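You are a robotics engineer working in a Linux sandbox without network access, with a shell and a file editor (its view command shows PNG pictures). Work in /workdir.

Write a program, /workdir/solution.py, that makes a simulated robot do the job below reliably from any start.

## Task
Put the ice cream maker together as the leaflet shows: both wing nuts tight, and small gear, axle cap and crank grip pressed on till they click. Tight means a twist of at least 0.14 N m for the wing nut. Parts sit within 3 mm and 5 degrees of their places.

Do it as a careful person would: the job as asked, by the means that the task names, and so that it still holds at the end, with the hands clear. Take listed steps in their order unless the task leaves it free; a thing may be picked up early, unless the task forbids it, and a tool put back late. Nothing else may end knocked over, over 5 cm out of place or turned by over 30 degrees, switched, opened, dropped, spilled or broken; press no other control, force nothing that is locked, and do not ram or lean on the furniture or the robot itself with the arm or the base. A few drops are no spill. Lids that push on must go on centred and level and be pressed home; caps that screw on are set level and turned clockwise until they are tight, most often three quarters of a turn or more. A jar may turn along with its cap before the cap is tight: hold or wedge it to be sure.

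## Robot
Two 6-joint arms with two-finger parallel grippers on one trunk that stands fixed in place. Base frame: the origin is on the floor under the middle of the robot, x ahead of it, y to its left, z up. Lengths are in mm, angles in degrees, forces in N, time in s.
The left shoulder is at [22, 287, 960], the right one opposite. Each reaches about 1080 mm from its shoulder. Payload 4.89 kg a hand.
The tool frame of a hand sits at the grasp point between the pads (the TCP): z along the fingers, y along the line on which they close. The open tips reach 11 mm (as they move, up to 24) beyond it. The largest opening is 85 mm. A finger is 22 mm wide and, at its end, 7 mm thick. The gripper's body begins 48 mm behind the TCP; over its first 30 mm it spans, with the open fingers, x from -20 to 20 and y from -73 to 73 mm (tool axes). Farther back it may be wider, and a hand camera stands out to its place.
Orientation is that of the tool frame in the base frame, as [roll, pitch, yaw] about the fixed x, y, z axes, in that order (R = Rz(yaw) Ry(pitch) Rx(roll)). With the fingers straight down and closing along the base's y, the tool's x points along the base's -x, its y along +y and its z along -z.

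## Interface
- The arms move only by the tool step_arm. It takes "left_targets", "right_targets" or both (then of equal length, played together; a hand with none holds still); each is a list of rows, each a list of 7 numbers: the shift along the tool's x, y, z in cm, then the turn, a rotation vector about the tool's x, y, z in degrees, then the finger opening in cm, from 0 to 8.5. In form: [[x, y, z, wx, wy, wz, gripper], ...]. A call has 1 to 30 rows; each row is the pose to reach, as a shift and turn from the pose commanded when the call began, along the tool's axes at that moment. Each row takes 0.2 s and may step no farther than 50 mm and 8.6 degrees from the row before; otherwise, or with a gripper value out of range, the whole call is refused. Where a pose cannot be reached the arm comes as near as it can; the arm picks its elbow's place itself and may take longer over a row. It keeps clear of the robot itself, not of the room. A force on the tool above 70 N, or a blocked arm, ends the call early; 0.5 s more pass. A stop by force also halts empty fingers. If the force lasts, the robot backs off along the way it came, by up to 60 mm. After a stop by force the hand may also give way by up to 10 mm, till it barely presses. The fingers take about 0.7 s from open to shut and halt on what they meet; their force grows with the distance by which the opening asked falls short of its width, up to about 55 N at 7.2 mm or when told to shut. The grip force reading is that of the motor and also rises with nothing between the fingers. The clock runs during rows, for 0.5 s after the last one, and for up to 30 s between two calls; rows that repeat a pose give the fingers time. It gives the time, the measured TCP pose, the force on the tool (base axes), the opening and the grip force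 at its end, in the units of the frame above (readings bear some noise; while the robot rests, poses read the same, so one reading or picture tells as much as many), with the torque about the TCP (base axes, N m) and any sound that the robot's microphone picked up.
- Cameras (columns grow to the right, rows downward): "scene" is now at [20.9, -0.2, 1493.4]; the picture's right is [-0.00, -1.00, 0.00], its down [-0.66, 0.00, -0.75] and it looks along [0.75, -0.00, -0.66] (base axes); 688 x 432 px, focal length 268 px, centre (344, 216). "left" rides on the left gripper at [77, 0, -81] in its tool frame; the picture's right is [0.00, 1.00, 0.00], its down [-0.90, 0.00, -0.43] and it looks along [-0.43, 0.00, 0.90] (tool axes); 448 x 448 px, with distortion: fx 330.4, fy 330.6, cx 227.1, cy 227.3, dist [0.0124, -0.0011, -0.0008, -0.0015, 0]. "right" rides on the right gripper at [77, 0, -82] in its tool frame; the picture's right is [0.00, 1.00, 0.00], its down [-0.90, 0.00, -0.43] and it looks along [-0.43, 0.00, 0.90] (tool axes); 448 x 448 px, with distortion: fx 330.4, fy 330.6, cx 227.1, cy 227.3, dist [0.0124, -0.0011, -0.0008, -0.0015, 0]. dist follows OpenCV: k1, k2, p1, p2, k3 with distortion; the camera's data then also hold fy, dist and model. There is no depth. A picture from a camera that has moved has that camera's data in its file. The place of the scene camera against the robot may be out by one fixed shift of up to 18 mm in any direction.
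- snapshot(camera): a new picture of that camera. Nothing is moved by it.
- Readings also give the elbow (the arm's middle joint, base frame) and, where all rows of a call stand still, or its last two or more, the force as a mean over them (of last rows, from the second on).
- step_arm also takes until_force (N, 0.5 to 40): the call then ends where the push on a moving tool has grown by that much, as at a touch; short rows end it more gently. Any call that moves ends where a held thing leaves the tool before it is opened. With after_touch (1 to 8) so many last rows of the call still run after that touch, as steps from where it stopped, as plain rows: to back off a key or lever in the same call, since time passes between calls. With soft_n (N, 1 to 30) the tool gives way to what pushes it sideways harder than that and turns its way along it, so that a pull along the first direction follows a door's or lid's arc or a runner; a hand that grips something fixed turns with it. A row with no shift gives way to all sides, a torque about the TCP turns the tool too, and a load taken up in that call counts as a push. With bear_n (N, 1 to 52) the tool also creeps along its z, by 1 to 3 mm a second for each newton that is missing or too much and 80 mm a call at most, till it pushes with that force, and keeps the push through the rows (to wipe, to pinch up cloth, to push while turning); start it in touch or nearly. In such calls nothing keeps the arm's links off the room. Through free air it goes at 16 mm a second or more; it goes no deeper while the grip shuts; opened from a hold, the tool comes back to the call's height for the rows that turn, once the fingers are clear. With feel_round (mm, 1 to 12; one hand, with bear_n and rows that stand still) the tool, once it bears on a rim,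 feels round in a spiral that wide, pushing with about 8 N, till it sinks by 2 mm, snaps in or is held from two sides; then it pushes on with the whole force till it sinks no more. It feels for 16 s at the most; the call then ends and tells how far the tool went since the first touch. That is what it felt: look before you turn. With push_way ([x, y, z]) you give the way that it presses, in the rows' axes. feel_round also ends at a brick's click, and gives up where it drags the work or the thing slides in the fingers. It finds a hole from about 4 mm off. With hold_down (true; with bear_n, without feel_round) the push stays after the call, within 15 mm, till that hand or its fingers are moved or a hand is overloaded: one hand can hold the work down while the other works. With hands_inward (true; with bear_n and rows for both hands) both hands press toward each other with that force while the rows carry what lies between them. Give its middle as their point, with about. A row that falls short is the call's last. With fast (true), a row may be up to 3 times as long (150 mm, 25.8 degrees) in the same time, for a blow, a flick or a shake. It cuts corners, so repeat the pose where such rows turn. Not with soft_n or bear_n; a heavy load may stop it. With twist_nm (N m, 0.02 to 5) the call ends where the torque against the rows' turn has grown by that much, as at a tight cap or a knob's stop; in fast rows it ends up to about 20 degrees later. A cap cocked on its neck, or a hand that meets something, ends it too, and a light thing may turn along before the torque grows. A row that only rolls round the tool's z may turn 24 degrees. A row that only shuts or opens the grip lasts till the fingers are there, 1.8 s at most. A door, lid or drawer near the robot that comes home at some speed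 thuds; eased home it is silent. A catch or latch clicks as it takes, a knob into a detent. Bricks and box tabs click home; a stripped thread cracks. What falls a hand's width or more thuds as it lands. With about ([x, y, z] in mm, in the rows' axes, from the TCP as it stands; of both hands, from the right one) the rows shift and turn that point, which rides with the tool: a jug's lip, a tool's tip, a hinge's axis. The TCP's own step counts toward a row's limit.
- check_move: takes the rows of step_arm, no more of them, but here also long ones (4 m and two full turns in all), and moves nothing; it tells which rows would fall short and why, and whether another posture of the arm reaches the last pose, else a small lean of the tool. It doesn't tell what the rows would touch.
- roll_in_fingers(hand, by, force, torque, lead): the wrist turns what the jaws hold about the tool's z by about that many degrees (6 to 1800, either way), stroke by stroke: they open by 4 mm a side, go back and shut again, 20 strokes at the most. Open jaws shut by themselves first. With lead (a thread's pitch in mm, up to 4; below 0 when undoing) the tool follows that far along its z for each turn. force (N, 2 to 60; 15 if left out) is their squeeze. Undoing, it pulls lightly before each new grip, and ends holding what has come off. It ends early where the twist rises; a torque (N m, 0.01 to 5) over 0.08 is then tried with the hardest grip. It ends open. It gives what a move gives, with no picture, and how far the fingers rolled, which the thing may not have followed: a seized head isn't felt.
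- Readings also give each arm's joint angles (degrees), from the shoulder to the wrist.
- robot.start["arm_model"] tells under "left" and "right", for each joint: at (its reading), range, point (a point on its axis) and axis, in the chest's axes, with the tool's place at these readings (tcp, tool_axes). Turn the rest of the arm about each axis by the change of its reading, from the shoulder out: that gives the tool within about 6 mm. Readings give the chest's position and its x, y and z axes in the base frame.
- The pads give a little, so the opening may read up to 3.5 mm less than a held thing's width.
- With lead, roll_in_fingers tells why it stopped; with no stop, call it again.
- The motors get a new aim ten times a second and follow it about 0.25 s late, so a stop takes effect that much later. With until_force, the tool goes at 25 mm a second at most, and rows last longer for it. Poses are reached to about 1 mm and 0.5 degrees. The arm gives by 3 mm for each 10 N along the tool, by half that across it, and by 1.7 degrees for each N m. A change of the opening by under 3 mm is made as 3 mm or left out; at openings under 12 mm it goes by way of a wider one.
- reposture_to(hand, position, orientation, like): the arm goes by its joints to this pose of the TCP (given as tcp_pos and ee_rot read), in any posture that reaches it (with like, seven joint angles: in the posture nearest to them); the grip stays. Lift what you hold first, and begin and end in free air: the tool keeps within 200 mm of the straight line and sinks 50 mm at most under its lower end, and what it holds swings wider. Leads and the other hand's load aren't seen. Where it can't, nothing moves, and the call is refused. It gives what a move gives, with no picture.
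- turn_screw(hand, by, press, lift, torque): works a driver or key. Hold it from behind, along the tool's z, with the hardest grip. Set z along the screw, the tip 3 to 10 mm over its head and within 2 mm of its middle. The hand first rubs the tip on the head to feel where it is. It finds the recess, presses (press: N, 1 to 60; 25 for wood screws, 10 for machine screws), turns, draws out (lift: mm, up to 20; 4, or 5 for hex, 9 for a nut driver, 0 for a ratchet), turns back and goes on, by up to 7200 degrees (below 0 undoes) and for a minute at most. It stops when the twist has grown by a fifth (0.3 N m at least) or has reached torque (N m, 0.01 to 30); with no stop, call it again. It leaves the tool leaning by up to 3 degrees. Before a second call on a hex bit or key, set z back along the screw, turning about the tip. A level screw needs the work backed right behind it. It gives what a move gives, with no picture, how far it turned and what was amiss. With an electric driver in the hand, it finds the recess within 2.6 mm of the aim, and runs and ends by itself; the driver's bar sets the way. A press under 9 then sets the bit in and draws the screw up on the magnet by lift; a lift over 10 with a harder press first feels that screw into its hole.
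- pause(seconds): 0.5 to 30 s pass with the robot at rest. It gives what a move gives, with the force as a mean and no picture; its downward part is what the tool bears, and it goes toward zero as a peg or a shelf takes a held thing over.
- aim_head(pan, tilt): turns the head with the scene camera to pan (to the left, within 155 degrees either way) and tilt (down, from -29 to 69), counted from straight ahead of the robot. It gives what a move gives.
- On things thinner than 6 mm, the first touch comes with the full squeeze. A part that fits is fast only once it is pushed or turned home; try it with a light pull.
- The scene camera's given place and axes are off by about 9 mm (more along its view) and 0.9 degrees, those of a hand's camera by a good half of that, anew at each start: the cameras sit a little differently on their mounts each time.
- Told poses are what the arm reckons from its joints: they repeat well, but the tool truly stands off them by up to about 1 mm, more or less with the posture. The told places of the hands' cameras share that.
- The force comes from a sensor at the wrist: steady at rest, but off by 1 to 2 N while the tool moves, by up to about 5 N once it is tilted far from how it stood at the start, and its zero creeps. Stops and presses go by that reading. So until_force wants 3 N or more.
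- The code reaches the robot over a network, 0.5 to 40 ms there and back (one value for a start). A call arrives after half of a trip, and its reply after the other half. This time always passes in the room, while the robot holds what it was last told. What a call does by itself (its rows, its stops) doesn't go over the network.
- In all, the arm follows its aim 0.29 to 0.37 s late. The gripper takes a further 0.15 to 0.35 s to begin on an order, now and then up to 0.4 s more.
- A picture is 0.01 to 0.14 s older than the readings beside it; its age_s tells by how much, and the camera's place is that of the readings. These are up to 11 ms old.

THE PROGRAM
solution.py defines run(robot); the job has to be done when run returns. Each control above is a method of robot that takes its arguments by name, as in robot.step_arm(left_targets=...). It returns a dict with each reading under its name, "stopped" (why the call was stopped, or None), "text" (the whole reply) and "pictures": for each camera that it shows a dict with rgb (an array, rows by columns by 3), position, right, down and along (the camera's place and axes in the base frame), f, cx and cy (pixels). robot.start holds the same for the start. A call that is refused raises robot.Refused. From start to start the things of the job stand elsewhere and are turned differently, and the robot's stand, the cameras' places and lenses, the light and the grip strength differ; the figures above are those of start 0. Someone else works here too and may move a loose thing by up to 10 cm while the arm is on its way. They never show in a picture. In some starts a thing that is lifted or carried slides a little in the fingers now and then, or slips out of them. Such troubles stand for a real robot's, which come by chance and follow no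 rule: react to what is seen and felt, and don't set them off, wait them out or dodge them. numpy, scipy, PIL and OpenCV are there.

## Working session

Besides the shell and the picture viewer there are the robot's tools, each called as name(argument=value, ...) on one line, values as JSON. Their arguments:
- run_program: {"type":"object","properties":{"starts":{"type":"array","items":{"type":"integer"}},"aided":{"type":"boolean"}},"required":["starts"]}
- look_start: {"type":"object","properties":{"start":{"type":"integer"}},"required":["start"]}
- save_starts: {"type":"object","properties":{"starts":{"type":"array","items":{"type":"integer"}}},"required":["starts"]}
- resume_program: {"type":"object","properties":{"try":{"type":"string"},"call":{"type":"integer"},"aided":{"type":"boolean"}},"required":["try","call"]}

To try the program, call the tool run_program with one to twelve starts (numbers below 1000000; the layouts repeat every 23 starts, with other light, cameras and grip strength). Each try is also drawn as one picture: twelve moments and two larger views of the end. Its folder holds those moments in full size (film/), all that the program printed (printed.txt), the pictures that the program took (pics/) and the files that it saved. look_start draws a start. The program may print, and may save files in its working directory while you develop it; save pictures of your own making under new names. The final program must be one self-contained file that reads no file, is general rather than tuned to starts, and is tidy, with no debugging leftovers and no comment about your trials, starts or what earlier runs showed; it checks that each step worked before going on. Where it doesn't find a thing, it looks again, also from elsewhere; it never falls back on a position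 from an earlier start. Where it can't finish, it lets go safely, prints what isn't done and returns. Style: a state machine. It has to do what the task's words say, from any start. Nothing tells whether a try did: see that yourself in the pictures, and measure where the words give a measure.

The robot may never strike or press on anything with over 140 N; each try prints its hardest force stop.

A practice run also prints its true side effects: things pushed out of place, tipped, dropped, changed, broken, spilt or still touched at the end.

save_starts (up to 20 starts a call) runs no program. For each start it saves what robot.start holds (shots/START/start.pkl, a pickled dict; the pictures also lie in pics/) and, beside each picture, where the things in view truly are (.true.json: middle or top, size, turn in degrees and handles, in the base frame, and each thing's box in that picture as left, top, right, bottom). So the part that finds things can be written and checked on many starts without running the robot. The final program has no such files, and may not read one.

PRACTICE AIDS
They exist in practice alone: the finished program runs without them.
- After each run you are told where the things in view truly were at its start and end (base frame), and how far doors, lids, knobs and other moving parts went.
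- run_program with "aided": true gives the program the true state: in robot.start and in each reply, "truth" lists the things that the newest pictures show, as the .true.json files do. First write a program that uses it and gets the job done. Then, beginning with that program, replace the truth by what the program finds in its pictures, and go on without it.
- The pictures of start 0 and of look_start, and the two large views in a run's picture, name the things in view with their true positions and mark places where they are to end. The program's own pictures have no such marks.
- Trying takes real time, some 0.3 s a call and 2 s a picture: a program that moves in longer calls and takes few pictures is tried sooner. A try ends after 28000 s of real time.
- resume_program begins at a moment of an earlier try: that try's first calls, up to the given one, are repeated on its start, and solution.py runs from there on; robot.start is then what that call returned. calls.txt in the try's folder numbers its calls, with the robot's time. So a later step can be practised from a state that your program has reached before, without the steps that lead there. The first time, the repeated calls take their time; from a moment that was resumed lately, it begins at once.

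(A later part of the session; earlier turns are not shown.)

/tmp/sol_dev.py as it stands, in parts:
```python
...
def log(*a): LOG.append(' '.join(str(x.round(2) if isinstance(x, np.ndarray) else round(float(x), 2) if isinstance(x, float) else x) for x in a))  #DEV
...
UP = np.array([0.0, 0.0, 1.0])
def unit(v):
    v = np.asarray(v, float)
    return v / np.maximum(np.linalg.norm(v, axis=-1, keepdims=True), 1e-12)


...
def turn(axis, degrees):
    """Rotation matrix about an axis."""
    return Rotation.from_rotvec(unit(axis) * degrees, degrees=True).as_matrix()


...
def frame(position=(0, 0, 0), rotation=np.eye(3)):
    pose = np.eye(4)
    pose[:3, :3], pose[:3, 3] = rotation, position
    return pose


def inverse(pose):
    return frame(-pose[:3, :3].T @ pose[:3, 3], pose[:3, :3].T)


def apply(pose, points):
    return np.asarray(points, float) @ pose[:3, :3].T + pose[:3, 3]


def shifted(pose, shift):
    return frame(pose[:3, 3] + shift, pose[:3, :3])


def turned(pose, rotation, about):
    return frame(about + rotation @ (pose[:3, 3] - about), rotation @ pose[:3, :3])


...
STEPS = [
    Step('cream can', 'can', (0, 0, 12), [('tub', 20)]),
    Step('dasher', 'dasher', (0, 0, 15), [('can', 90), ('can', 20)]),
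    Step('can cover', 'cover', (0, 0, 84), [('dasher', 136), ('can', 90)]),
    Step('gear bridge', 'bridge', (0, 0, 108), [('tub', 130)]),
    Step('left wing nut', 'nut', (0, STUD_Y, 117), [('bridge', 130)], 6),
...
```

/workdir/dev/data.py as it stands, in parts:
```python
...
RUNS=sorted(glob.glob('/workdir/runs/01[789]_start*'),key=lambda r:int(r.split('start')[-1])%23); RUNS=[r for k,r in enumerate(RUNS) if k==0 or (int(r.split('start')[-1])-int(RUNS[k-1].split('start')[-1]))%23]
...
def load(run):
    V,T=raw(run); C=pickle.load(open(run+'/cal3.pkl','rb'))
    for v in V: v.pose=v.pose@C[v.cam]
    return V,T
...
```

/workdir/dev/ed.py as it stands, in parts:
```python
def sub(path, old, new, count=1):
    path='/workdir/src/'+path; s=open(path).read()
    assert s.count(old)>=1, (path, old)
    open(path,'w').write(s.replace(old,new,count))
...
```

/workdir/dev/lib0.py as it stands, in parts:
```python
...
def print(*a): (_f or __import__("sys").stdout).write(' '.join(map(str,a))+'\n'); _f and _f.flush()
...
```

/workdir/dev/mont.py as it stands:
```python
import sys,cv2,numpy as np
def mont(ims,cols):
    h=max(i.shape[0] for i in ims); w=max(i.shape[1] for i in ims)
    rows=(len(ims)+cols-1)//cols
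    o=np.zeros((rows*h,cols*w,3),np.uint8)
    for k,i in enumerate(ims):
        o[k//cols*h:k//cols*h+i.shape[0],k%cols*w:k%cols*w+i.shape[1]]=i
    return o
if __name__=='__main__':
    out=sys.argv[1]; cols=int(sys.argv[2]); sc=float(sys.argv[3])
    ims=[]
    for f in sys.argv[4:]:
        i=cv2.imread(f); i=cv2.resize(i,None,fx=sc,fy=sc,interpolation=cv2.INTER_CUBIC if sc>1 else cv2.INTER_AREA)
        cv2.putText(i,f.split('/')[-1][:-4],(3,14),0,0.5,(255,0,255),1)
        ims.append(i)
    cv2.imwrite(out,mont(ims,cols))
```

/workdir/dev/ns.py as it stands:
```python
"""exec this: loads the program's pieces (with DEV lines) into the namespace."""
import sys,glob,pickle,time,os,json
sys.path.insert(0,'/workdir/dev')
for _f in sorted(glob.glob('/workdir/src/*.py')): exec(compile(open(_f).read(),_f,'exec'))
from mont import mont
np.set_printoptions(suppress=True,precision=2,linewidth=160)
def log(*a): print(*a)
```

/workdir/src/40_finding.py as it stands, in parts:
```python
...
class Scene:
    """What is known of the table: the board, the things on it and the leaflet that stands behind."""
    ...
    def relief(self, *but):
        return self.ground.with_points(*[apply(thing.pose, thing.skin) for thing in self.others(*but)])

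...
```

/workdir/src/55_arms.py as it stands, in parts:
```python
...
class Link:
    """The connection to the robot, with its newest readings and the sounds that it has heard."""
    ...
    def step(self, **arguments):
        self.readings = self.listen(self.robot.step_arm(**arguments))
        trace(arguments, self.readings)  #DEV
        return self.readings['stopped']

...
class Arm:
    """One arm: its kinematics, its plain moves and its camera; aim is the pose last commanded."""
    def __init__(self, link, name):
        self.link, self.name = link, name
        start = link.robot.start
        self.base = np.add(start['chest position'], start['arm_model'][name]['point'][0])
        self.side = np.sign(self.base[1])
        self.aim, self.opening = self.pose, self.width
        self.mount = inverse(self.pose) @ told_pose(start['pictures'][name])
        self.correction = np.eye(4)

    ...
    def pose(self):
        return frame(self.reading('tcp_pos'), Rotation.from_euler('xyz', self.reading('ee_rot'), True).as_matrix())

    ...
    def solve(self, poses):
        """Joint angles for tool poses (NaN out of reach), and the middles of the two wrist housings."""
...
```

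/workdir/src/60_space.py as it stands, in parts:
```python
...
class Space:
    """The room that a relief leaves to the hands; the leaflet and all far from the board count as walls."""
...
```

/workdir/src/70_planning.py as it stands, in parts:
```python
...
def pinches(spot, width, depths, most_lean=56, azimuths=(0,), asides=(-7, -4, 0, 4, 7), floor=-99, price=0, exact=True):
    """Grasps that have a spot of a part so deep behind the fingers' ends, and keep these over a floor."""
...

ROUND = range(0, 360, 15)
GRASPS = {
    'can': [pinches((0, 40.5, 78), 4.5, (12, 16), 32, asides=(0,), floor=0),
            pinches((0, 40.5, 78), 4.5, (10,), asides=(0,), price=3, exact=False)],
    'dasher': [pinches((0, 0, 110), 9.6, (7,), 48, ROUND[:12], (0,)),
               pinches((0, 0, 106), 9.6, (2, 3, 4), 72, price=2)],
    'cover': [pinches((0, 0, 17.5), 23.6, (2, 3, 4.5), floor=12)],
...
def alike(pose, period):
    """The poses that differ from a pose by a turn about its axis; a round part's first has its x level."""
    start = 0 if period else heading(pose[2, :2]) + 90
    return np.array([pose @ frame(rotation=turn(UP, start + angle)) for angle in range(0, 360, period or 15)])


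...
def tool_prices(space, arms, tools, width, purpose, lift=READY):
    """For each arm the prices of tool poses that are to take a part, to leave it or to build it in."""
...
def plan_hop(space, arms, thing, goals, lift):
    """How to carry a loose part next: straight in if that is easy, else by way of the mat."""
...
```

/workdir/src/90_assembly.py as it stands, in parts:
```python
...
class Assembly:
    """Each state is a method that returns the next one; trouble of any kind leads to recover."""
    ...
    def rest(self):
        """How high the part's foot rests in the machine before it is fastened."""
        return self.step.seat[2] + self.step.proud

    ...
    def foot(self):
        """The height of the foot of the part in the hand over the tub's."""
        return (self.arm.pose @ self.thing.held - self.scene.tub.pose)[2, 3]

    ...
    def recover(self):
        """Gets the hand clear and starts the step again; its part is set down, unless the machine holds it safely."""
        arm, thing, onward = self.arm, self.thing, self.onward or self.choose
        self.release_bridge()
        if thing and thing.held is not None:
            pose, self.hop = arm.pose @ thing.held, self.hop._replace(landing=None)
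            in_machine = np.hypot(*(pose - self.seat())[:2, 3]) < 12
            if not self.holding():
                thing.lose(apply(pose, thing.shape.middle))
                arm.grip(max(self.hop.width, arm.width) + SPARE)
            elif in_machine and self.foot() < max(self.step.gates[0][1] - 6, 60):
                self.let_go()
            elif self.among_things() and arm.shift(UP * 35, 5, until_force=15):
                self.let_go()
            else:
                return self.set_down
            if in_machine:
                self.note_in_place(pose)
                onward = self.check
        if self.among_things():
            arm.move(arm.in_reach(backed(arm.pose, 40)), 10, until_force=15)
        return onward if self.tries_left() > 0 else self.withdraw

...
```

```bash
cd /workdir; cat dev/t_drop.py; cat dev/dry.py; cat src/60_space.py
```

```text
"""t_drop.py SEED N: plans for parts dropped at random places."""
exec(open('/workdir/dev/ns.py').read()); exec(open('/workdir/dev/data.py').read())
cv2.setNumThreads(1)
class R: start=pickle.load(open('/workdir/shots/0/start.pkl','rb'))
L=Link(R); arms=[Arm(L,h) for h in('left','right')]
def case(seed):
    rng=np.random.default_rng(seed); i,k=int(rng.integers(23)),seed%12
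    board,poses=pickle.load(open(RUNS[i]+'/scene.pkl','rb')); scene=Scene(board)
    for t,p in zip(scene.things,poses): t.pose=p
    if scene.tub.pose[0,0]<0: scene.tub.pose=scene.tub.pose@frame(rotation=turn(UP,180))
    for st in STEPS[:k+1]:
        th=[t for t in scene.things if t.kind.name==st.name and not t.step][0]
        if st is not STEPS[k]: th.pose=scene.tub.pose@frame(st.seat); th.step=st
    rel=scene.relief(th); p0=th.middle; th.lose(p0)
    for _ in range(500):
        spot=p0+rng.uniform(0,.8)*(scene.tub.pose[:3,3]-p0)+rng.normal(0,45,3); rests=th.kind.rests
        rot=turn(UP,rng.uniform(0,360))@rests[rng.integers(len(rests))]; pose=resting(th.shape,rot,spot,0)
        h=rel.under(apply(pose,th.skin))
        if np.ptp(h)<1 and h.max()<761 and -180<spot[0]-board[0,3]<205 and abs(spot[1]-board[1,3])<480: break
    th.pose=shifted(pose,UP*h.max()); seat=scene.tub.pose@frame(st.seat)@frame(UP*st.proud)
    goals=alike(seat,0 if st.name=='nut' else th.kind.period); lift=max(HOVER,st.gates[0][1]+8)-st.seat[2]-st.proud+15
    return i,st,th,scene,goals,lift
if __name__=='__main__':
  for seed in range(int(sys.argv[1]),int(sys.argv[1])+int(sys.argv[2])):
    i,st,th,scene,goals,lift=case(seed); t0=time.time(); hop=plan_hop(Space(scene.relief(th),scene.board,scene.leaflet),arms,th,goals,lift)
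    print(seed,i,st.name,'price %.1f'%hop.price,'w',hop.width,'abs',th.middle.round(),'rel',(th.middle-scene.tub.pose[:3,3])[:2].round(),'tilt %.0f'%tilt_of(th.pose),'%.0fs'%(time.time()-t0),flush=True)
"""dry.py layout...: runs the state machine with blind stubs for vision and a trivial contact model."""
exec(open('/workdir/dev/ns.py').read()); exec(open('/workdir/dev/data.py').read())
from mock import Mock
def log(*a): LOG.append(' '.join(str(x) for x in a))
def note(*a): pass
def truth(t): pass
def track(shape,pose,*a,**k): return .7,pose
def fit(shape,pose,*a,**k): return pose
def agreement(*a): return .6
def sort_colours(*a): return {1:1}
def settle_on(kind,pose,*a): return .8,pose
def match(kind,spot,*a): return .9,JOB.thing.pose
Arm.in_usual_posture=lambda s:True
class M(Mock):
    def step_arm(s,**kw):
        h='left' if 'left_targets' in kw else 'right'; rows=kw[h+'_targets']; s.st['text']=''; s.st['stopped']=None
        for k in ('left','right'): s.st[k+'_ft_torque']=[0,0,0]
        if 'twist_nm' in kw:
            s.k=s.__dict__.get('k',0)+1
            if s.k%13==0: kw[h+'_targets']=rows[:4]; s.st['stopped']='twist'
        if len(rows)==2 and abs(rows[-1][5]-3.5)<1e-6: s.st[h+'_ft_torque']=[0,0,.3]
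        if sys._getframe(3).f_code.co_name=='bear': s.st['text']='heard: snap'
        r=Mock.step_arm(s,**kw)
        if rows[-1][6]==0 and JOB.thing.step is None: r[h+'_width']=s.st[h+'_width']=JOB.hop.width
        if abs(rows[-1][6]-4.84)<1e-6: r[h+"_width"]=s.st[h+"_width"]=52
        return r
for i in map(int,sys.argv[1:]):
    LOG.clear(); m=M(i); JOB=Assembly(m); board,poses=pickle.load(open(RUNS[i]+'/scene.pkl','rb'))
    def find_table():
        JOB.scene=JOB.crew.scene=Scene(board)
        for t,p in zip(JOB.scene.things,poses): t.pose=p
        JOB.scene.tub.pose=frame(poses[0][:3,3],turn(UP,wrap(heading(poses[0][:3,0]),180)))
        return JOB.choose
    JOB.find_table=find_table; t0=time.time()
    try: JOB.run()
    finally: open('/tmp/dry%d.txt'%i,'w').write('\n'.join(LOG))
    print(i,'time',m.st['time'],'calls',m.n,'cpu',round(time.time()-t0),'hops',sum(JOB.hops.values()),[l for l in LOG if l.startswith('!!')],flush=True)
# ---------------------------------------------------------------- room for the hands

SPARE, READY, HOUSING = 11.0, 60.0, 64.0


def backed(tools, distance):
    """Tool poses drawn back along the fingers."""
    return tools @ frame((0, 0, -distance))


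def finger_points(opening, length=33):
    tip = fingertip(opening)
    return np.array([(x, side * (opening / 2 + y), tip - back) for back in range(0, length, 8) for side in (-1, 1)
                     for x in np.linspace(-11, 11, 5) for y in np.linspace(0, 13 if back else 7, 3)])


def body_points(opening):
    """Points on the linkage, the body and the camera of a hand."""
    links = [(x, side * y, z) for z in range(-20, -81, -15) for side in (-1, 1) for x in (-20, 0, 20)
             for y in np.linspace(opening / 2 * (z > -48),
                                  np.interp(z, (-65, -20), (62 + 0.13 * opening, opening / 2 + 25)), 4)]
    barrel = [(x, y, z) for z in range(-85, -250, -22) for x, y in circle(39, 12)]
    return np.vstack([links, barrel, lattice((30, 15, 15), 15) + (68, 0, -98)])


def clearance(relief, tools, points):
    """How high points that ride with the tool stay over a relief, for each of many tool poses."""
    gaps = [np.zeros(0)]
    for start in range(0, len(tools), 1000):
        some = tools[start:start + 1000]
        cloud = points @ some[:, :3, :3].transpose(0, 2, 1) + some[:, None, :3, 3]
        gaps.append((cloud[..., 2] - relief.under(cloud)).min(axis=1))
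    return np.concatenate(gaps)


class Space:
    """The room that a relief leaves to the hands; the leaflet and all far from the board count as walls."""

    def __init__(self, relief, board, leaflet):
        cells = np.moveaxis(np.indices((*relief.heights.shape, 1))[..., 0], 0, -1)
        points = CELL * cells + (*relief.corner, 0)
        (x, y, _), (behind, aside, _) = (np.moveaxis(apply(inverse(pose), points), -1, 0) for pose in (board, leaflet))
        walls = np.max([2.5 * (x - 340), 50 * (abs(y) > 500), (1.8 * behind + 10) * (abs(aside) < 215)], axis=0)
        walls = np.minimum(walls, 280) - BOARD_HEIGHT
        self.board = board
        self.relief = Relief(relief.corner, np.maximum(relief.heights, np.float32(board[2, 3] + walls)))
        self.tight, self.near, self.wide, self.roomy, self.far = map(self.relief.grown, (2, 6, 10, 22, 56))
        bare = (abs(self.relief.heights - board[2, 3]) < 1).astype(np.uint8)
        self.room = Relief(relief.corner, CELL * cv2.distanceTransform(bare, cv2.DIST_L2, 5))

    def wrist_gap(self, arm, tools):
        housings = np.nan_to_num(arm.solve(tools)[1])
        return (housings[..., 2] - self.far.under(housings)).min(axis=-1) - HOUSING

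    def strain(self, arm, tools, lift):
        """The price for an arm of reaching tool poses from behind, and of rising from them."""
        poses = np.array([tools, backed(tools, READY), tools + (frame(UP * lift) - np.eye(4))])
        return np.where(self.wrist_gap(arm, tools) > 0, arm.strain(poses).max(axis=0), np.inf)

    def crowding(self, tools, width, sink):
        """The price of how near a hand comes to things about tool poses; fingers may touch down sink too early."""
        fingers, body = finger_points(width + SPARE), body_points(width + SPARE)
        gaps = clearance(self.tight, tools, np.vstack([fingers, finger_points(width, 1)]))
        prices = 0.4 * np.clip(1 - gaps / 2, 0, 1) + 3 * np.maximum(1 - gaps, 0) / sink
        prices[gaps <= 1 - sink] = np.inf
        checks = [(self.wide, body, 0, 3, 12), (self.near, fingers, 0, -999, 1), (self.near, fingers, READY / 2, 1, 5),
                  (self.near, fingers, READY, 1, 5), (self.wide, body, READY, 4, 12)]
        for relief, points, back, least, ample in checks:
            alive = np.isfinite(prices)
            gaps = clearance(relief, backed(tools[alive], back), points)
            prices[alive] += np.where(gaps > least, 0.4 * np.clip(1 - gaps / ample, 0, 1), np.inf)
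        return prices

    def passable(self, arm, tools, points):
        """Which tool poses leave enough room for free travel."""
        return (clearance(self.roomy, tools, points) > 14) & (self.wrist_gap(arm, tools) > 5)

    def shown(self, spots, eyes):
        """For each eye, the share of the spots that it can see."""
        rays = unit(eyes[:, None] - spots)[:, :, None] * np.arange(14, 220, 3)[:, None] + spots[:, None]
        return np.all(rays[..., 2] > self.relief.under(rays), axis=2).mean(axis=1)

    def free_spots(self, count, apart):
        """Spots on the mat with room around them, some way apart."""
        spots = apply(self.board, lattice((150, 420, 0), 6))
        score, chosen = np.minimum(self.room.under(spots), 85) - abs(spots[:, 1]) / 30, []
        for _ in range(count):
            chosen.append(spots[np.argmax(score)])
            score[np.linalg.norm(spots - chosen[-1], axis=1) < apart] = -np.inf
        return chosen
```

```bash
cd /workdir; cat > dev/t_dgrasp.py <<'E'
exec(open('/workdir/dev/ns.py').read()); exec(open('/workdir/dev/data.py').read())
class R: start=pickle.load(open('/workdir/shots/0/start.pkl','rb'))
L=Link(R); arms=[Arm(L,h) for h in('left','right')]
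old=GRASPS['dasher']
for i in range(23):
    board,poses=pickle.load(open(RUNS[i]+'/scene.pkl','rb')); scene=Scene(board)
    for t,p in zip(scene.things,poses): t.pose=p
    if scene.tub.pose[0,0]<0: scene.tub.pose=scene.tub.pose@frame(rotation=turn(UP,180))
    can,th=[[t for t in scene.things if t.kind.name==n][0] for n in('can','dasher')]
    can.pose=scene.tub.pose@frame(STEPS[0].seat); can.step=STEPS[0]; st=STEPS[1]
    goals=alike(scene.tub.pose@frame(st.seat),180); sp=Space(scene.relief(th),scene.board,scene.leaflet); out='%2d %s'%(i,scene.tub.pose[:2,3].round())
    for az in (ROUND[:12],(-15,0,15),(0,)):
        GRASPS['dasher']=[pinches((0,0,110),9.6,(7,),48,az,(0,)),old[1]]
        hop=plan_hop(sp,arms,th,goals,138); g=hop.grasp; ts=goals@g; pr=tool_prices(sp,[hop.arm],ts,9.6,'build',123)[0]; t=ts[np.argmin(pr)]
        out+=' | %.1f %s jaws-paddle %2.0f lean %3.0f roll %4.0f'%(hop.price,hop.arm.name[0],np.degrees(np.arccos(abs(g[1,1]))),np.degrees(np.arcsin(-t[2,0])),hop.arm.solve(t)[0][5])
    print(out,flush=True)
E
python3 dev/t_dgrasp.py
```

```text
 0 [841. -50.] | 1.1 l jaws-paddle 75 lean -24 roll  125 | 1.1 l jaws-paddle 15 lean -24 roll -140 | 1.2 r jaws-paddle  0 lean   8 roll   17
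 1 [840.  -1.] | 1.1 l jaws-paddle 75 lean -16 roll  122 | 1.1 l jaws-paddle 15 lean -16 roll -144 | 1.2 l jaws-paddle nan lean -16 roll -159
 2 [ 891. -100.] | 1.3 r jaws-paddle 75 lean -24 roll  112 | 1.4 r jaws-paddle 15 lean -16 roll -152 | 1.5 r jaws-paddle nan lean  16 roll   13
 3 [890. -50.] | 1.4 r jaws-paddle 75 lean -24 roll  116 | 1.5 r jaws-paddle 15 lean -24 roll -148 | 1.6 r jaws-paddle nan lean  16 roll   16
 4 [840.  -1.] | 1.1 l jaws-paddle 75 lean -16 roll  122 | 1.1 l jaws-paddle 15 lean -16 roll -144 | 1.2 l jaws-paddle nan lean -16 roll -159
 5 [840. -50.] | 1.1 l jaws-paddle 75 lean -24 roll  124 | 1.1 l jaws-paddle 15 lean -24 roll -140 | 1.2 r jaws-paddle  0 lean   8 roll   17
 6 [890.  50.] | 1.1 l jaws-paddle 60 lean -24 roll  133 | 1.2 l jaws-paddle nan lean -16 roll -164 | 1.2 l jaws-paddle nan lean -16 roll -164
 7 [842.   0.] | 1.1 l jaws-paddle 75 lean -16 roll  121 | 1.1 l jaws-paddle 15 lean -16 roll -144 | 1.2 l jaws-paddle nan lean -16 roll -160
 8 [890.  50.] | 1.1 l jaws-paddle 60 lean -24 roll  133 | 1.2 l jaws-paddle nan lean -16 roll -164 | 1.2 l jaws-paddle nan lean -16 roll -164
 9 [840. -51.] | 1.1 l jaws-paddle 75 lean -24 roll  124 | 1.1 l jaws-paddle 15 lean -24 roll -140 | 1.2 r jaws-paddle  0 lean   8 roll   17
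10 [839. 100.] | 1.0 l jaws-paddle 60 lean -16 roll -103 | 1.1 l jaws-paddle 15 lean -16 roll -150 | 1.2 l jaws-paddle nan lean -16 roll -166
11 [891.  50.] | 1.1 l jaws-paddle 60 lean -24 roll  133 | 1.2 l jaws-paddle nan lean -16 roll -164 | 1.2 l jaws-paddle nan lean -16 roll -164
12 [889.   0.] | 1.2 l jaws-paddle 60 lean -24 roll  136 | 1.6 r jaws-paddle nan lean -24 roll -161 | 1.6 r jaws-paddle nan lean -24 roll -161
13 [840.  99.] | 1.0 l jaws-paddle 60 lean -16 roll -103 | 1.1 l jaws-paddle 15 lean -16 roll -150 | 1.2 l jaws-paddle nan lean -16 roll -166
14 [841. 100.] | 1.0 l jaws-paddle 60 lean -16 roll -103 | 1.1 l jaws-paddle 15 lean -16 roll -150 | 1.2 l jaws-paddle nan lean -16 roll -166
15 [891. 100.] | 1.1 l jaws-paddle 60 lean -16 roll  130 | 1.1 l jaws-paddle 15 lean -16 roll -151 | 1.2 l jaws-paddle nan lean -16 roll -167
16 [840. -50.] | 1.1 l jaws-paddle 75 lean -24 roll  124 | 1.1 l jaws-paddle 15 lean -24 roll -141 | 1.2 r jaws-paddle  0 lean   8 roll   17
17 [841. -99.] | 1.0 r jaws-paddle 90 lean  -8 roll  101 | 1.2 r jaws-paddle 15 lean  -8 roll -151 | 1.2 r jaws-paddle  0 lean   8 roll   13
18 [841.  99.] | 1.0 l jaws-paddle 45 lean -16 roll -118 | 1.1 l jaws-paddle 15 lean -16 roll -150 | 1.2 l jaws-paddle nan lean -16 roll -166
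19 [840.  -0.] | 1.1 l jaws-paddle 75 lean -16 roll  122 | 1.1 l jaws-paddle 15 lean -16 roll -144 | 1.2 l jaws-paddle nan lean -16 roll -159
20 [840. -49.] | 1.1 l jaws-paddle 75 lean -24 roll  124 | 1.1 l jaws-paddle 15 lean -24 roll -140 | 1.2 r jaws-paddle  0 lean   8 roll   17
21 [890.  -0.] | 1.2 l jaws-paddle 60 lean -24 roll  137 | 1.6 r jaws-paddle nan lean -24 roll -161 | 1.6 r jaws-paddle nan lean -24 roll -161
22 [841. 100.] | 1.0 l jaws-paddle 60 lean -16 roll -103 | 1.1 l jaws-paddle 15 lean -16 roll -150 | 1.2 l jaws-paddle nan lean -16 roll -166/workdir/dev/t_dgrasp.py:15: RuntimeWarning: invalid value encountered in arccos
  out+=' | %.1f %s jaws-paddle %2.0f lean %3.0f roll %4.0f'%(hop.price,hop.arm.name[0],np.degrees(np.arccos(abs(g[1,1]))),np.degrees(np.arcsin(-t[2,0])),hop.arm.solve(t)[0][5])
```

```bash
cd /workdir; cat dev/x3.py; python3 - <<'E'
exec(open('/workdir/dev/ed.py').read())
sub('70_planning.py', "pinches((0, 0, 110), 9.6, (7,), 48, ROUND[:12], (0,)),", "pinches((0, 0, 110), 9.6, (7,), 48, (-15, 0, 15), (0,)),")
sub('70_planning.py', "ROUND = range(0, 360, 15)\n", "# The jaws close along the dasher's blade, so that a slip in them goes the way in which the can has room.\nROUND = range(0, 360, 15)\n")
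sub('90_assembly.py', "elif in_machine and self.foot() < max(self.step.gates[0][1] - 6, 60):", "elif in_machine and self.foot() < (self.step.gates[0][1] - 6 if self.rest() > 55 else 55):")
import pickle
s=pickle.load(open('/workdir/shots/0/start.pkl','rb')); print(s['arm_model']['left']['range'])
E
cat > dev/x4.py <<'E'
MOST_SETBACKS = 6
del STEPS[2:]
_pick, _n = Assembly.pick, [0]
def pick(self):
    state = _pick(self)
    if self.step.name == 'dasher' and not _n[0]:
        _n[0] = 1
        rng = np.random.default_rng(int(abs(self.scene.board[:2, 3]).sum() * 1000))
        a, x, z = rng.uniform(-4, 4), rng.uniform(-5, 5), rng.uniform(0, 8) * (rng.random() < .4)
        tool = self.arm.pose; pose = tool @ self.thing.held
        pose = shifted(turned(pose, turn(tool[:3, 1], a), apply(tool, (0, 0, 18))), x * unit(np.cross(tool[:3, 1], UP)) + UP * z)
        log('INJECT', a, x, z, 'foot error', (pose - tool @ self.thing.held)[:3, 3], 'true held', self.thing.held.round(4).tolist())
        self.thing.held = inverse(tool) @ pose
    return state
Assembly.pick = pick
E
python3 dev/exp.py dev/x4.py
```

```text
MOST_SETBACKS = 7
_rng, _did = [], set()
def rng(job):
    if not _rng: _rng.append(np.random.default_rng(int(abs(job.scene.board[:2, 3]).sum() * 1000)))
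    return _rng[0]
_track, _lift = track, [0]
def track(shape, pose, views, play, *a, **k):
    score, pose = _track(shape, pose, views, play, *a, **k)
    if play == (2, 2, 0.15, 0.7, 0.7, 2): pose, _lift[0] = shifted(pose, UP * _lift[0]), 0
    return score, pose
_pick = Assembly.pick
def pick(self):
    t, name = self.thing, self.step.name
    _lift[0] = 0
    if not self.hop.landing and tilt_of(t.pose) < 20 and self.step.title not in _did and rng(self).random() < (0.9 if name == 'dasher' else 0.6):
        _did.add(self.step.title)
        most = dict(can=8, dasher=12, cover=4.5, bridge=12 if self.hop.width < 12 else 4, nut=3.5, bush=5, spacer=4.5, gear=5, wheel=9, cap=6.5, grip=8)[name]
        _lift[0] = most * rng(self).uniform(0.7, 1)
        log('INJECT slide', name, _lift[0])
    return _pick(self)
Assembly.pick = pick
_insert = Assembly.insert
def insert(self):
    if (self.step.title, 1) not in _did and rng(self).random() < (0.4 if self.step.name == 'dasher' else 0.12):
        _did.add((self.step.title, 1)); log('INJECT trouble', self.step.name)
        raise Trouble('test')
    return _insert(self)
Assembly.insert = insert
[[-170.0, 170.0], [-95.0, 112.0], [0.0, 0.0], [2.0, 164.0], [-66.0, 273.0], [-170.0, 170.0], [-175.0, 175.0]]
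```

run_program(starts=[298,299,300,301,302,303,304,305,306,307,308,311], aided=true)

```text
start 298: the program ran to its end; ended at 218 s after 109 calls; force stops 0; side effects: none; picture: runs/052_start298/film.png
truly, at the start (base frame, mm): cream can middle [870.0, 270.0, 798.0], turned -90.0 degrees; dasher middle [725.0, 270.0, 820.0], turned -90.0 degrees; can cover middle [865.0, 424.0, 770.0], turned -70.0 degrees; gear bridge middle [802.0, -219.0, 785.0], turned 54.0 degrees; flanged bush middle [760.0, 469.0, 767.0], turned -5.0 degrees; wheel spacer middle [857.0, 507.0, 763.0], turned 82.0 degrees; crank wheel middle [749.0, -51.0, 774.0], turned 2.0 degrees; wing nut middle [699.0, 411.0, 766.0], turned 86.0 degrees; wing nut middle [621.0, 337.0, 756.0], turned -73.0 degrees; small gear middle [744.0, -190.0, 764.0], turned -89.0 degrees; axle cap middle [668.0, -158.0, 767.0], turned -157.0 degrees; crank grip middle [731.0, 26.0, 770.0], turned -158.0 degrees; ice cream maker tub middle [840.0, 100.0, 824.0], turned -90.0 degrees; ice cream maker work board middle [790.0, 100.0, 774.0], turned -90.0 degrees
truly, at the end (base frame, mm): cream can middle [840.0, 99.0, 810.0], turned -70.0 degrees; dasher middle [839.0, 98.0, 835.0], turned 89.0 degrees; can cover middle [865.0, 424.0, 770.0], turned -70.0 degrees; gear bridge middle [802.0, -219.0, 785.0], turned 54.0 degrees; flanged bush middle [760.0, 469.0, 767.0], turned -5.0 degrees; crank wheel middle [749.0, -51.0, 774.0], turned 2.0 degrees; wing nut middle [621.0, 337.0, 756.0], turned -73.0 degrees; small gear middle [744.0, -190.0, 764.0], turned -89.0 degrees; crank grip middle [733.0, 21.0, 770.0], turned -80.0 degrees
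Setback (dasher): the part finds no way in
The ice cream maker is put together.

start 299: the program ran to its end; ended at 165 s after 80 calls; force stops 0; side effects: none; picture: runs/052_start299/film.png
truly, at the start (base frame, mm): cream can middle [835.0, 101.0, 798.0], turned 164.0 degrees; dasher middle [725.0, 120.0, 820.0], turned -90.0 degrees; can cover middle [903.0, 271.0, 770.0], turned 144.0 degrees; gear bridge middle [934.0, -296.0, 781.0], turned -104.0 degrees; flanged bush middle [807.0, 339.0, 767.0], turned -130.0 degrees; wheel spacer middle [760.0, 231.0, 763.0], turned -123.0 degrees; crank wheel middle [730.0, -208.0, 774.0], turned 116.0 degrees; wing nut middle [671.0, 358.0, 766.0], turned 107.0 degrees; small gear middle [776.0, -403.0, 764.0], turned -1.0 degrees; axle cap middle [676.0, -308.0, 767.0], turned -26.0 degrees; crank grip middle [729.0, -387.0, 770.0], turned -90.0 degrees; ice cream maker work board middle [790.0, -50.0, 774.0], turned -90.0 degrees; ice cream maker tub middle [840.0, -50.0, 824.0], turned -90.0 degrees
truly, at the end (base frame, mm): cream can middle [839.0, -50.0, 810.0], turned -159.0 degrees; dasher middle [840.0, -50.0, 835.0], turned 89.0 degrees; can cover middle [903.0, 271.0, 770.0], turned 144.0 degrees; gear bridge middle [934.0, -296.0, 781.0], turned -104.0 degrees; flanged bush middle [807.0, 339.0, 767.0], turned -130.0 degrees; wheel spacer middle [760.0, 231.0, 763.0], turned -123.0 degrees; crank wheel middle [730.0, -208.0, 774.0], turned 116.0 degrees; wing nut middle [671.0, 358.0, 766.0], turned 107.0 degrees; small gear middle [776.0, -403.0, 764.0], turned -1.0 degrees; axle cap middle [676.0, -308.0, 767.0], turned -26.0 degrees; crank grip middle [729.0, -387.0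, 770.0], turned -90.0 degrees
truly, parts that move: salad spinner crank turns from 0 (shut) to 360 (open) degrees: 0 at the start, 0 to 0 on the way, 0 at the end
The ice cream maker is put together.

start 300: the program ran to its end; ended at 166 s after 78 calls; force stops 0; side effects: none; picture: runs/052_start300/film.png
truly, at the start (base frame, mm): cream can middle [811.0, 177.0, 798.0], turned 73.0 degrees; dasher middle [725.0, 170.0, 820.0], turned -90.0 degrees; can cover middle [718.0, 411.0, 770.0], turned 102.0 degrees; gear bridge middle [890.0, -309.0, 782.0], turned -33.0 degrees; flanged bush middle [869.0, 402.0, 767.0], turned -23.0 degrees; wheel spacer middle [742.0, 280.0, 763.0], turned -176.0 degrees; crank wheel middle [690.0, -46.0, 774.0], turned 83.0 degrees; wing nut middle [693.0, 74.0, 766.0], turned -154.0 degrees; wing nut middle [651.0, 323.0, 766.0], turned -54.0 degrees; small gear middle [745.0, -290.0, 764.0], turned -90.0 degrees; axle cap middle [680.0, -285.0, 767.0], turned -90.0 degrees; crank grip middle [734.0, -227.0, 770.0], turned -55.0 degrees; ice cream maker tub middle [840.0, 0.0, 824.0], turned -90.0 degrees; ice cream maker work board middle [790.0, 0.0, 774.0], turned -90.0 degrees
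truly, at the end (base frame, mm): cream can middle [840.0, 0.0, 810.0], turned 130.0 degrees; dasher middle [840.0, 0.0, 835.0], turned 90.0 degrees; can cover middle [718.0, 411.0, 770.0], turned 102.0 degrees; gear bridge middle [890.0, -309.0, 782.0], turned -33.0 degrees; flanged bush middle [869.0, 402.0, 767.0], turned -23.0 degrees; wheel spacer middle [742.0, 280.0, 763.0], turned -176.0 degrees; crank wheel middle [690.0, -46.0, 774.0], turned 83.0 degrees; wing nut middle [650.0, 325.0, 766.0], turned -54.0 degrees; small gear middle [745.0, -290.0, 764.0], turned -90.0 degrees; axle cap middle [680.0, -285.0, 767.0], turned -90.0 degrees; crank grip middle [738.0, -224.0, 770.0], turned 23.0 degrees
The ice cream maker is put together.

start 301: the program ran to its end; ended at 199 s after 101 calls; force stops 0; side effects: none; picture: runs/052_start301/film.png
truly, at the start (base frame, mm): cream can middle [920.0, 70.0, 798.0], turned -90.0 degrees; dasher middle [775.0, 70.0, 820.0], turned -90.0 degrees; can cover middle [920.0, 190.0, 770.0], turned -90.0 degrees; gear bridge middle [931.0, -354.0, 786.0], turned 103.0 degrees; flanged bush middle [897.0, 278.0, 767.0], turned -171.0 degrees; wheel spacer middle [800.0, 315.0, 763.0], turned 24.0 degrees; crank wheel middle [765.0, -280.0, 774.0], turned -90.0 degrees; wing nut middle [730.0, 109.0, 766.0], turned -151.0 degrees; wing nut middle [664.0, 291.0, 756.0], turned 34.0 degrees; small gear middle [812.0, -361.0, 764.0], turned -62.0 degrees; axle cap middle [730.0, -385.0, 767.0], turned -90.0 degrees; crank grip middle [760.0, -455.0, 777.0], turned -90.0 degrees; ice cream maker work board middle [840.0, -100.0, 774.0], turned -90.0 degrees
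truly, at the end (base frame, mm): cream can middle [890.0, -100.0, 810.0], turned -73.0 degrees; dasher middle [891.0, -100.0, 835.0], turned -89.0 degrees; can cover middle [920.0, 190.0, 770.0], turned -90.0 degrees; gear bridge middle [931.0, -354.0, 786.0], turned 103.0 degrees; flanged bush middle [897.0, 278.0, 767.0], turned -171.0 degrees; wheel spacer middle [800.0, 315.0, 763.0], turned 24.0 degrees; crank wheel middle [765.0, -280.0, 774.0], turned -90.0 degrees; wing nut middle [732.0, 110.0, 766.0], turned -151.0 degrees; wing nut middle [664.0, 291.0, 756.0], turned 34.0 degrees; small gear middle [812.0, -361.0, 764.0], turned -62.0 degrees; axle cap middle [730.0, -385.0, 767.0], turned -90.0 degrees; crank grip middle [760.0, -455.0, 777.0], turned -90.0 degrees
truly, parts that move: kitchen scale tare button slides from 0 (shut) to 2 (open) mm: -0 at the start, -0 to -0 on the way, -0 at the end
The ice cream maker is put together.

start 302: the program ran to its end; ended at 220 s after 111 calls; force stops 0; side effects: none; picture: runs/052_start302/film.png
truly, at the start (base frame, mm): cream can middle [920.0, 120.0, 798.0], turned -90.0 degrees; dasher middle [775.0, 120.0, 820.0], turned -90.0 degrees; can cover middle [920.0, 240.0, 770.0], turned -90.0 degrees; gear bridge middle [947.0, -342.0, 782.0], turned -152.0 degrees; flanged bush middle [812.0, 394.0, 761.0], turned 2.0 degrees; crank wheel middle [751.0, -245.0, 774.0], turned 61.0 degrees; wing nut middle [739.0, 96.0, 766.0], turned -25.0 degrees; wing nut middle [680.0, 163.0, 759.0], turned 117.0 degrees; small gear middle [888.0, -433.0, 764.0], turned -129.0 degrees; axle cap middle [730.0, -335.0, 767.0], turned -90.0 degrees; crank grip middle [764.0, -394.0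, 770.0], turned -54.0 degrees
truly, at the end (base frame, mm): cream can middle [890.0, -49.0, 810.0], turned -66.0 degrees; dasher middle [891.0, -49.0, 835.0], turned -89.0 degrees; can cover middle [920.0, 240.0, 770.0], turned -90.0 degrees; gear bridge middle [947.0, -342.0, 782.0], turned -152.0 degrees; wheel spacer middle [897.0, 345.0, 763.0], turned 112.0 degrees; crank wheel middle [751.0, -245.0, 774.0], turned 61.0 degrees; wing nut middle [741.0, 96.0, 766.0], turned -25.0 degrees; wing nut middle [680.0, 163.0, 759.0], turned 117.0 degrees; small gear middle [888.0, -433.0, 764.0], turned -129.0 degrees; crank grip middle [768.0, -391.0, 770.0], turned 24.0 degrees
truly, parts that move: salad spinner crank turns from 0 (shut) to 360 (open) degrees: 0 at the start, 0 to 0 on the way, 0 at the end
Setback (dasher): the part finds no way in
The ice cream maker is put together.

start 303: the program ran to its end; ended at 256 s after 132 calls; force stops 0; side effects: none; picture: runs/052_start303/film.png
truly, at the start (base frame, mm): cream can middle [837.0, 172.0, 798.0], turned 26.0 degrees; dasher middle [725.0, 170.0, 820.0], turned -90.0 degrees; can cover middle [870.0, 290.0, 770.0], turned -90.0 degrees; gear bridge middle [861.0, -230.0, 786.0], turned -90.0 degrees; flanged bush middle [791.0, 411.0, 767.0], turned 78.0 degrees; crank wheel middle [715.0, -180.0, 774.0], turned -90.0 degrees; wing nut middle [728.0, 88.0, 766.0], turned -145.0 degrees; wing nut middle [644.0, 173.0, 768.0], turned -49.0 degrees; small gear middle [833.0, -382.0, 764.0], turned -162.0 degrees; axle cap middle [680.0, -285.0, 767.0], turned -90.0 degrees; crank grip middle [700.0, -330.0, 770.0], turned 176.0 degrees
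truly, at the end (base frame, mm): cream can middle [840.0, -1.0, 810.0], turned 66.0 degrees; dasher middle [841.0, -1.0, 835.0], turned 89.0 degrees; can cover middle [870.0, 290.0, 770.0], turned -90.0 degrees; gear bridge middle [861.0, -230.0, 786.0], turned -90.0 degrees; flanged bush middle [791.0, 411.0, 767.0], turned 78.0 degrees; crank wheel middle [715.0, -180.0, 774.0], turned -90.0 degrees; wing nut middle [730.0, 89.0, 766.0], turned -145.0 degrees; wing nut middle [644.0, 173.0, 768.0], turned -49.0 degrees; small gear middle [833.0, -382.0, 764.0], turned -162.0 degrees; axle cap middle [680.0, -285.0, 767.0], turned -90.0 degrees; crank grip middle [700.0, -325.0, 770.0], turned 98.0 degrees
truly, parts that move: kitchen scale tare button slides from 0 (shut) to 2 (open) mm: -0 at the start, -0 to -0 on the way, -0 at the end
Setback (cream can): the part has moved
Setback (cream can): the part is not where it was
The ice cream maker is put together.

start 304: the program ran to its end; ended at 199 s after 101 calls; force stops 0; side effects: none; picture: runs/052_start304/film.png
truly, at the start (base frame, mm): cream can middle [832.0, 148.0, 798.0], turned -19.0 degrees; dasher middle [725.0, 120.0, 820.0], turned -90.0 degrees; can cover middle [877.0, 336.0, 770.0], turned -125.0 degrees; gear bridge middle [863.0, -255.0, 787.0], turned 94.0 degrees; flanged bush middle [752.0, 207.0, 767.0], turned -7.0 degrees; wheel spacer middle [783.0, 328.0, 763.0], turned -114.0 degrees; crank wheel middle [715.0, -230.0, 774.0], turned -90.0 degrees; wing nut middle [734.0, 32.0, 766.0], turned -137.0 degrees; wing nut middle [628.0, 213.0, 761.0], turned 8.0 degrees; small gear middle [873.0, -385.0, 764.0], turned -138.0 degrees; axle cap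 middle [665.0, -328.0, 767.0], turned -73.0 degrees; crank grip middle [690.0, -407.0, 770.0], turned 89.0 degrees; ice cream maker work board middle [790.0, -50.0, 774.0], turned -90.0 degrees; ice cream maker tub middle [840.0, -50.0, 824.0], turned -90.0 degrees
truly, at the end (base frame, mm): cream can middle [840.0, -50.0, 810.0], turned 27.0 degrees; dasher middle [839.0, -50.0, 835.0], turned 90.0 degrees; can cover middle [877.0, 336.0, 770.0], turned -125.0 degrees; gear bridge middle [864.0, -255.0, 787.0], turned 94.0 degrees; flanged bush middle [752.0, 207.0, 767.0], turned -7.0 degrees; wheel spacer middle [783.0, 328.0, 763.0], turned -114.0 degrees; crank wheel middle [715.0, -230.0, 774.0], turned -90.0 degrees; wing nut middle [734.0, 32.0, 766.0], turned -137.0 degrees; small gear middle [873.0, -385.0, 764.0], turned -138.0 degrees; axle cap middle [665.0, -328.0, 767.0], turned -73.0 degrees; crank grip middle [690.0, -407.0, 770.0], turned 89.0 degrees
The ice cream maker is put together.

start 305: the program ran to its end; ended at 176 s after 84 calls; force stops 0; side effects: none; picture: runs/052_start305/film.png
truly, at the start (base frame, mm): cream can middle [891.0, 204.0, 798.0], turned -166.0 degrees; dasher middle [775.0, 220.0, 820.0], turned -90.0 degrees; can cover middle [916.0, 435.0, 770.0], turned -130.0 degrees; gear bridge middle [911.0, -180.0, 786.0], turned -90.0 degrees; flanged bush middle [905.0, 318.0, 767.0], turned -40.0 degrees; wheel spacer middle [815.0, 415.0, 763.0], turned 12.0 degrees; crank wheel middle [793.0, -104.0, 774.0], turned -16.0 degrees; wing nut middle [964.0, 335.0, 766.0], turned -177.0 degrees; wing nut middle [679.0, 408.0, 757.0], turned -96.0 degrees; small gear middle [841.0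, -326.0, 764.0], turned -1.0 degrees; axle cap middle [710.0, -273.0, 767.0], turned -19.0 degrees; crank grip middle [781.0, -202.0, 770.0], turned 18.0 degrees
truly, at the end (base frame, mm): cream can middle [890.0, 50.0, 810.0], turned -128.0 degrees; dasher middle [891.0, 49.0, 835.0], turned 90.0 degrees; can cover middle [916.0, 435.0, 770.0], turned -130.0 degrees; gear bridge middle [912.0, -180.0, 786.0], turned -90.0 degrees; flanged bush middle [905.0, 318.0, 767.0], turned -40.0 degrees; wheel spacer middle [815.0, 415.0, 763.0], turned 12.0 degrees; crank wheel middle [793.0, -104.0, 774.0], turned -16.0 degrees; wing nut middle [679.0, 408.0, 757.0], turned -96.0 degrees; small gear middle [841.0, -326.0, 764.0], turned -1.0 degrees; axle cap middle [710.0, -273.0, 767.0], turned -19.0 degrees; crank grip middle [783.0, -207.0, 770.0], turned -60.0 degrees
The ice cream maker is put together.

start 306: the program ran to its end; ended at 179 s after 86 calls; force stops 0; side effects: none; picture: runs/052_start306/film.png
truly, at the start (base frame, mm): cream can middle [899.0, 158.0, 798.0], turned -24.0 degrees; dasher middle [725.0, 170.0, 820.0], turned -90.0 degrees; can cover middle [892.0, 381.0, 770.0], turned -101.0 degrees; gear bridge middle [852.0, -286.0, 786.0], turned 56.0 degrees; flanged bush middle [805.0, 441.0, 758.0], turned -104.0 degrees; wheel spacer middle [711.0, 389.0, 763.0], turned 123.0 degrees; crank wheel middle [680.0, -126.0, 774.0], turned -17.0 degrees; wing nut middle [954.0, 276.0, 757.0], turned 122.0 degrees; wing nut middle [628.0, 244.0, 761.0], turned -173.0 degrees; small gear middle [745.0, -290.0, 764.0], turned -90.0 degrees; axle cap middle [680.0, -285.0, 767.0], turned -90.0 degrees; crank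 grip middle [730.0, -368.0, 770.0], turned -32.0 degrees
truly, at the end (base frame, mm): cream can middle [839.0, 0.0, 810.0], turned -16.0 degrees; dasher middle [839.0, -1.0, 835.0], turned 89.0 degrees; can cover middle [892.0, 381.0, 770.0], turned -101.0 degrees; gear bridge middle [852.0, -286.0, 786.0], turned 56.0 degrees; flanged bush middle [805.0, 441.0, 758.0], turned -104.0 degrees; wheel spacer middle [711.0, 389.0, 763.0], turned 123.0 degrees; crank wheel middle [680.0, -126.0, 774.0], turned -17.0 degrees; wing nut middle [628.0, 244.0, 761.0], turned -173.0 degrees; small gear middle [745.0, -290.0, 764.0], turned -90.0 degrees; axle cap middle [680.0, -285.0, 767.0], turned -90.0 degrees; crank grip middle [733.0, -364.0, 770.0], turned 46.0 degrees
The ice cream maker is put together.

start 307: the program ran to its end; ended at 169 s after 78 calls; force stops 0; side effects: none; picture: runs/052_start307/film.png
truly, at the start (base frame, mm): cream can middle [964.0, 231.0, 798.0], turned 69.0 degrees; dasher middle [775.0, 220.0, 820.0], turned -90.0 degrees; can cover middle [827.0, 473.0, 769.0], turned 179.0 degrees; gear bridge middle [952.0, -245.0, 781.0], turned -163.0 degrees; flanged bush middle [887.0, 338.0, 767.0], turned -13.0 degrees; wheel spacer middle [931.0, 379.0, 763.0], turned 44.0 degrees; crank wheel middle [738.0, -1.0, 774.0], turned 121.0 degrees; wing nut middle [826.0, 204.0, 766.0], turned -111.0 degrees; wing nut middle [681.0, 417.0, 758.0], turned -80.0 degrees; small gear middle [887.0, -332.0, 764.0], turned 109.0 degrees; axle cap middle [714.0, -216.0, 767.0], turned -14.0 degrees; crank grip middle [771.0, -268.0, 770.0], turned -46.0 degrees; ice cream maker work board middle [840.0, 50.0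, 774.0], turned -90.0 degrees; ice cream maker tub middle [890.0, 50.0, 824.0], turned -90.0 degrees
truly, at the end (base frame, mm): cream can middle [889.0, 49.0, 810.0], turned 75.0 degrees; dasher middle [890.0, 49.0, 835.0], turned 90.0 degrees; can cover middle [827.0, 473.0, 769.0], turned 179.0 degrees; gear bridge middle [952.0, -245.0, 781.0], turned -163.0 degrees; crank wheel middle [738.0, -1.0, 774.0], turned 121.0 degrees; wing nut middle [827.0, 206.0, 766.0], turned -111.0 degrees; small gear middle [887.0, -332.0, 764.0], turned 109.0 degrees; axle cap middle [714.0, -216.0, 767.0], turned -14.0 degrees; crank grip middle [775.0, -265.0, 770.0], turned 32.0 degrees
The ice cream maker is put together.

start 308: the program ran to its end; ended at 236 s after 117 calls; force stops 0; side effects: none; picture: runs/052_start308/film.png
truly, at the start (base frame, mm): cream can middle [812.0, 108.0, 798.0], turned -102.0 degrees; dasher middle [725.0, 120.0, 820.0], turned -90.0 degrees; can cover middle [891.0, 293.0, 770.0], turned 45.0 degrees; gear bridge middle [880.0, -255.0, 787.0], turned -145.0 degrees; flanged bush middle [770.0, 268.0, 767.0], turned 149.0 degrees; wheel spacer middle [721.0, 397.0, 754.0], turned 13.0 degrees; crank wheel middle [686.0, -204.0, 774.0], turned -99.0 degrees; wing nut middle [920.0, 158.0, 766.0], turned -173.0 degrees; wing nut middle [673.0, 335.0, 766.0], turned -63.0 degrees; small gear middle [777.0, -402.0, 764.0], turned 116.0 degrees; axle cap middle [680.0, -335.0, 767.0], turned -90.0 degrees; crank grip middle [728.0, -324.0, 770.0], turned 30.0 degrees; ice cream maker work board middle [790.0, -50.0, 774.0], turned -90.0 degrees
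truly, at the end (base frame, mm): cream can middle [840.0, -50.0, 810.0], turned -59.0 degrees; dasher middle [841.0, -50.0, 835.0], turned 90.0 degrees; can cover middle [891.0, 293.0, 770.0], turned 45.0 degrees; gear bridge middle [880.0, -255.0, 787.0], turned -145.0 degrees; flanged bush middle [770.0, 268.0, 767.0], turned 149.0 degrees; wheel spacer middle [721.0, 397.0, 754.0], turned 13.0 degrees; crank wheel middle [686.0, -204.0, 774.0], turned -99.0 degrees; wing nut middle [922.0, 158.0, 766.0], turned -173.0 degrees; small gear middle [777.0, -402.0, 764.0], turned 116.0 degrees; axle cap middle [680.0, -335.0, 767.0], turned -90.0 degrees; crank grip middle [731.0, -328.0, 770.0], turned -47.0 degrees
Setback (cream can): the part has slipped out of the hand
The ice cream maker is put together.

start 311: the program ran to its end; ended at 182 s after 86 calls; force stops 0; side effects: none; picture: runs/052_start311/film.png
truly, at the start (base frame, mm): cream can middle [920.0, 170.0, 798.0], turned -90.0 degrees; dasher middle [775.0, 170.0, 820.0], turned -90.0 degrees; can cover middle [920.0, 290.0, 770.0], turned -90.0 degrees; gear bridge middle [916.0, -319.0, 783.0], turned -116.0 degrees; flanged bush middle [894.0, 395.0, 767.0], turned -12.0 degrees; wheel spacer middle [823.0, 394.0, 763.0], turned 37.0 degrees; crank wheel middle [730.0, -130.0, 774.0], turned -133.0 degrees; wing nut middle [723.0, 260.0, 766.0], turned 165.0 degrees; small gear middle [811.0, -303.0, 764.0], turned 149.0 degrees; axle cap middle [711.0, -231.0, 767.0], turned -133.0 degrees; crank grip middle [760.0, -355.0, 777.0], turned -90.0 degrees; ice cream maker work board middle [840.0, 0.0, 774.0], turned -90.0 degrees; ice cream maker tub middle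 [890.0, 0.0, 824.0], turned -90.0 degrees
truly, at the end (base frame, mm): cream can middle [890.0, 0.0, 810.0], turned -68.0 degrees; dasher middle [890.0, 0.0, 835.0], turned -90.0 degrees; can cover middle [920.0, 290.0, 770.0], turned -90.0 degrees; gear bridge middle [916.0, -319.0, 783.0], turned -116.0 degrees; flanged bush middle [894.0, 395.0, 767.0], turned -12.0 degrees; wheel spacer middle [823.0, 394.0, 763.0], turned 37.0 degrees; crank wheel middle [730.0, -130.0, 774.0], turned -133.0 degrees; wing nut middle [725.0, 259.0, 766.0], turned 165.0 degrees; small gear middle [811.0, -303.0, 764.0], turned 149.0 degrees; axle cap middle [711.0, -231.0, 767.0], turned -133.0 degrees; crank grip middle [760.0, -355.0, 777.0], turned -90.0 degrees
The ice cream maker is put together.
```

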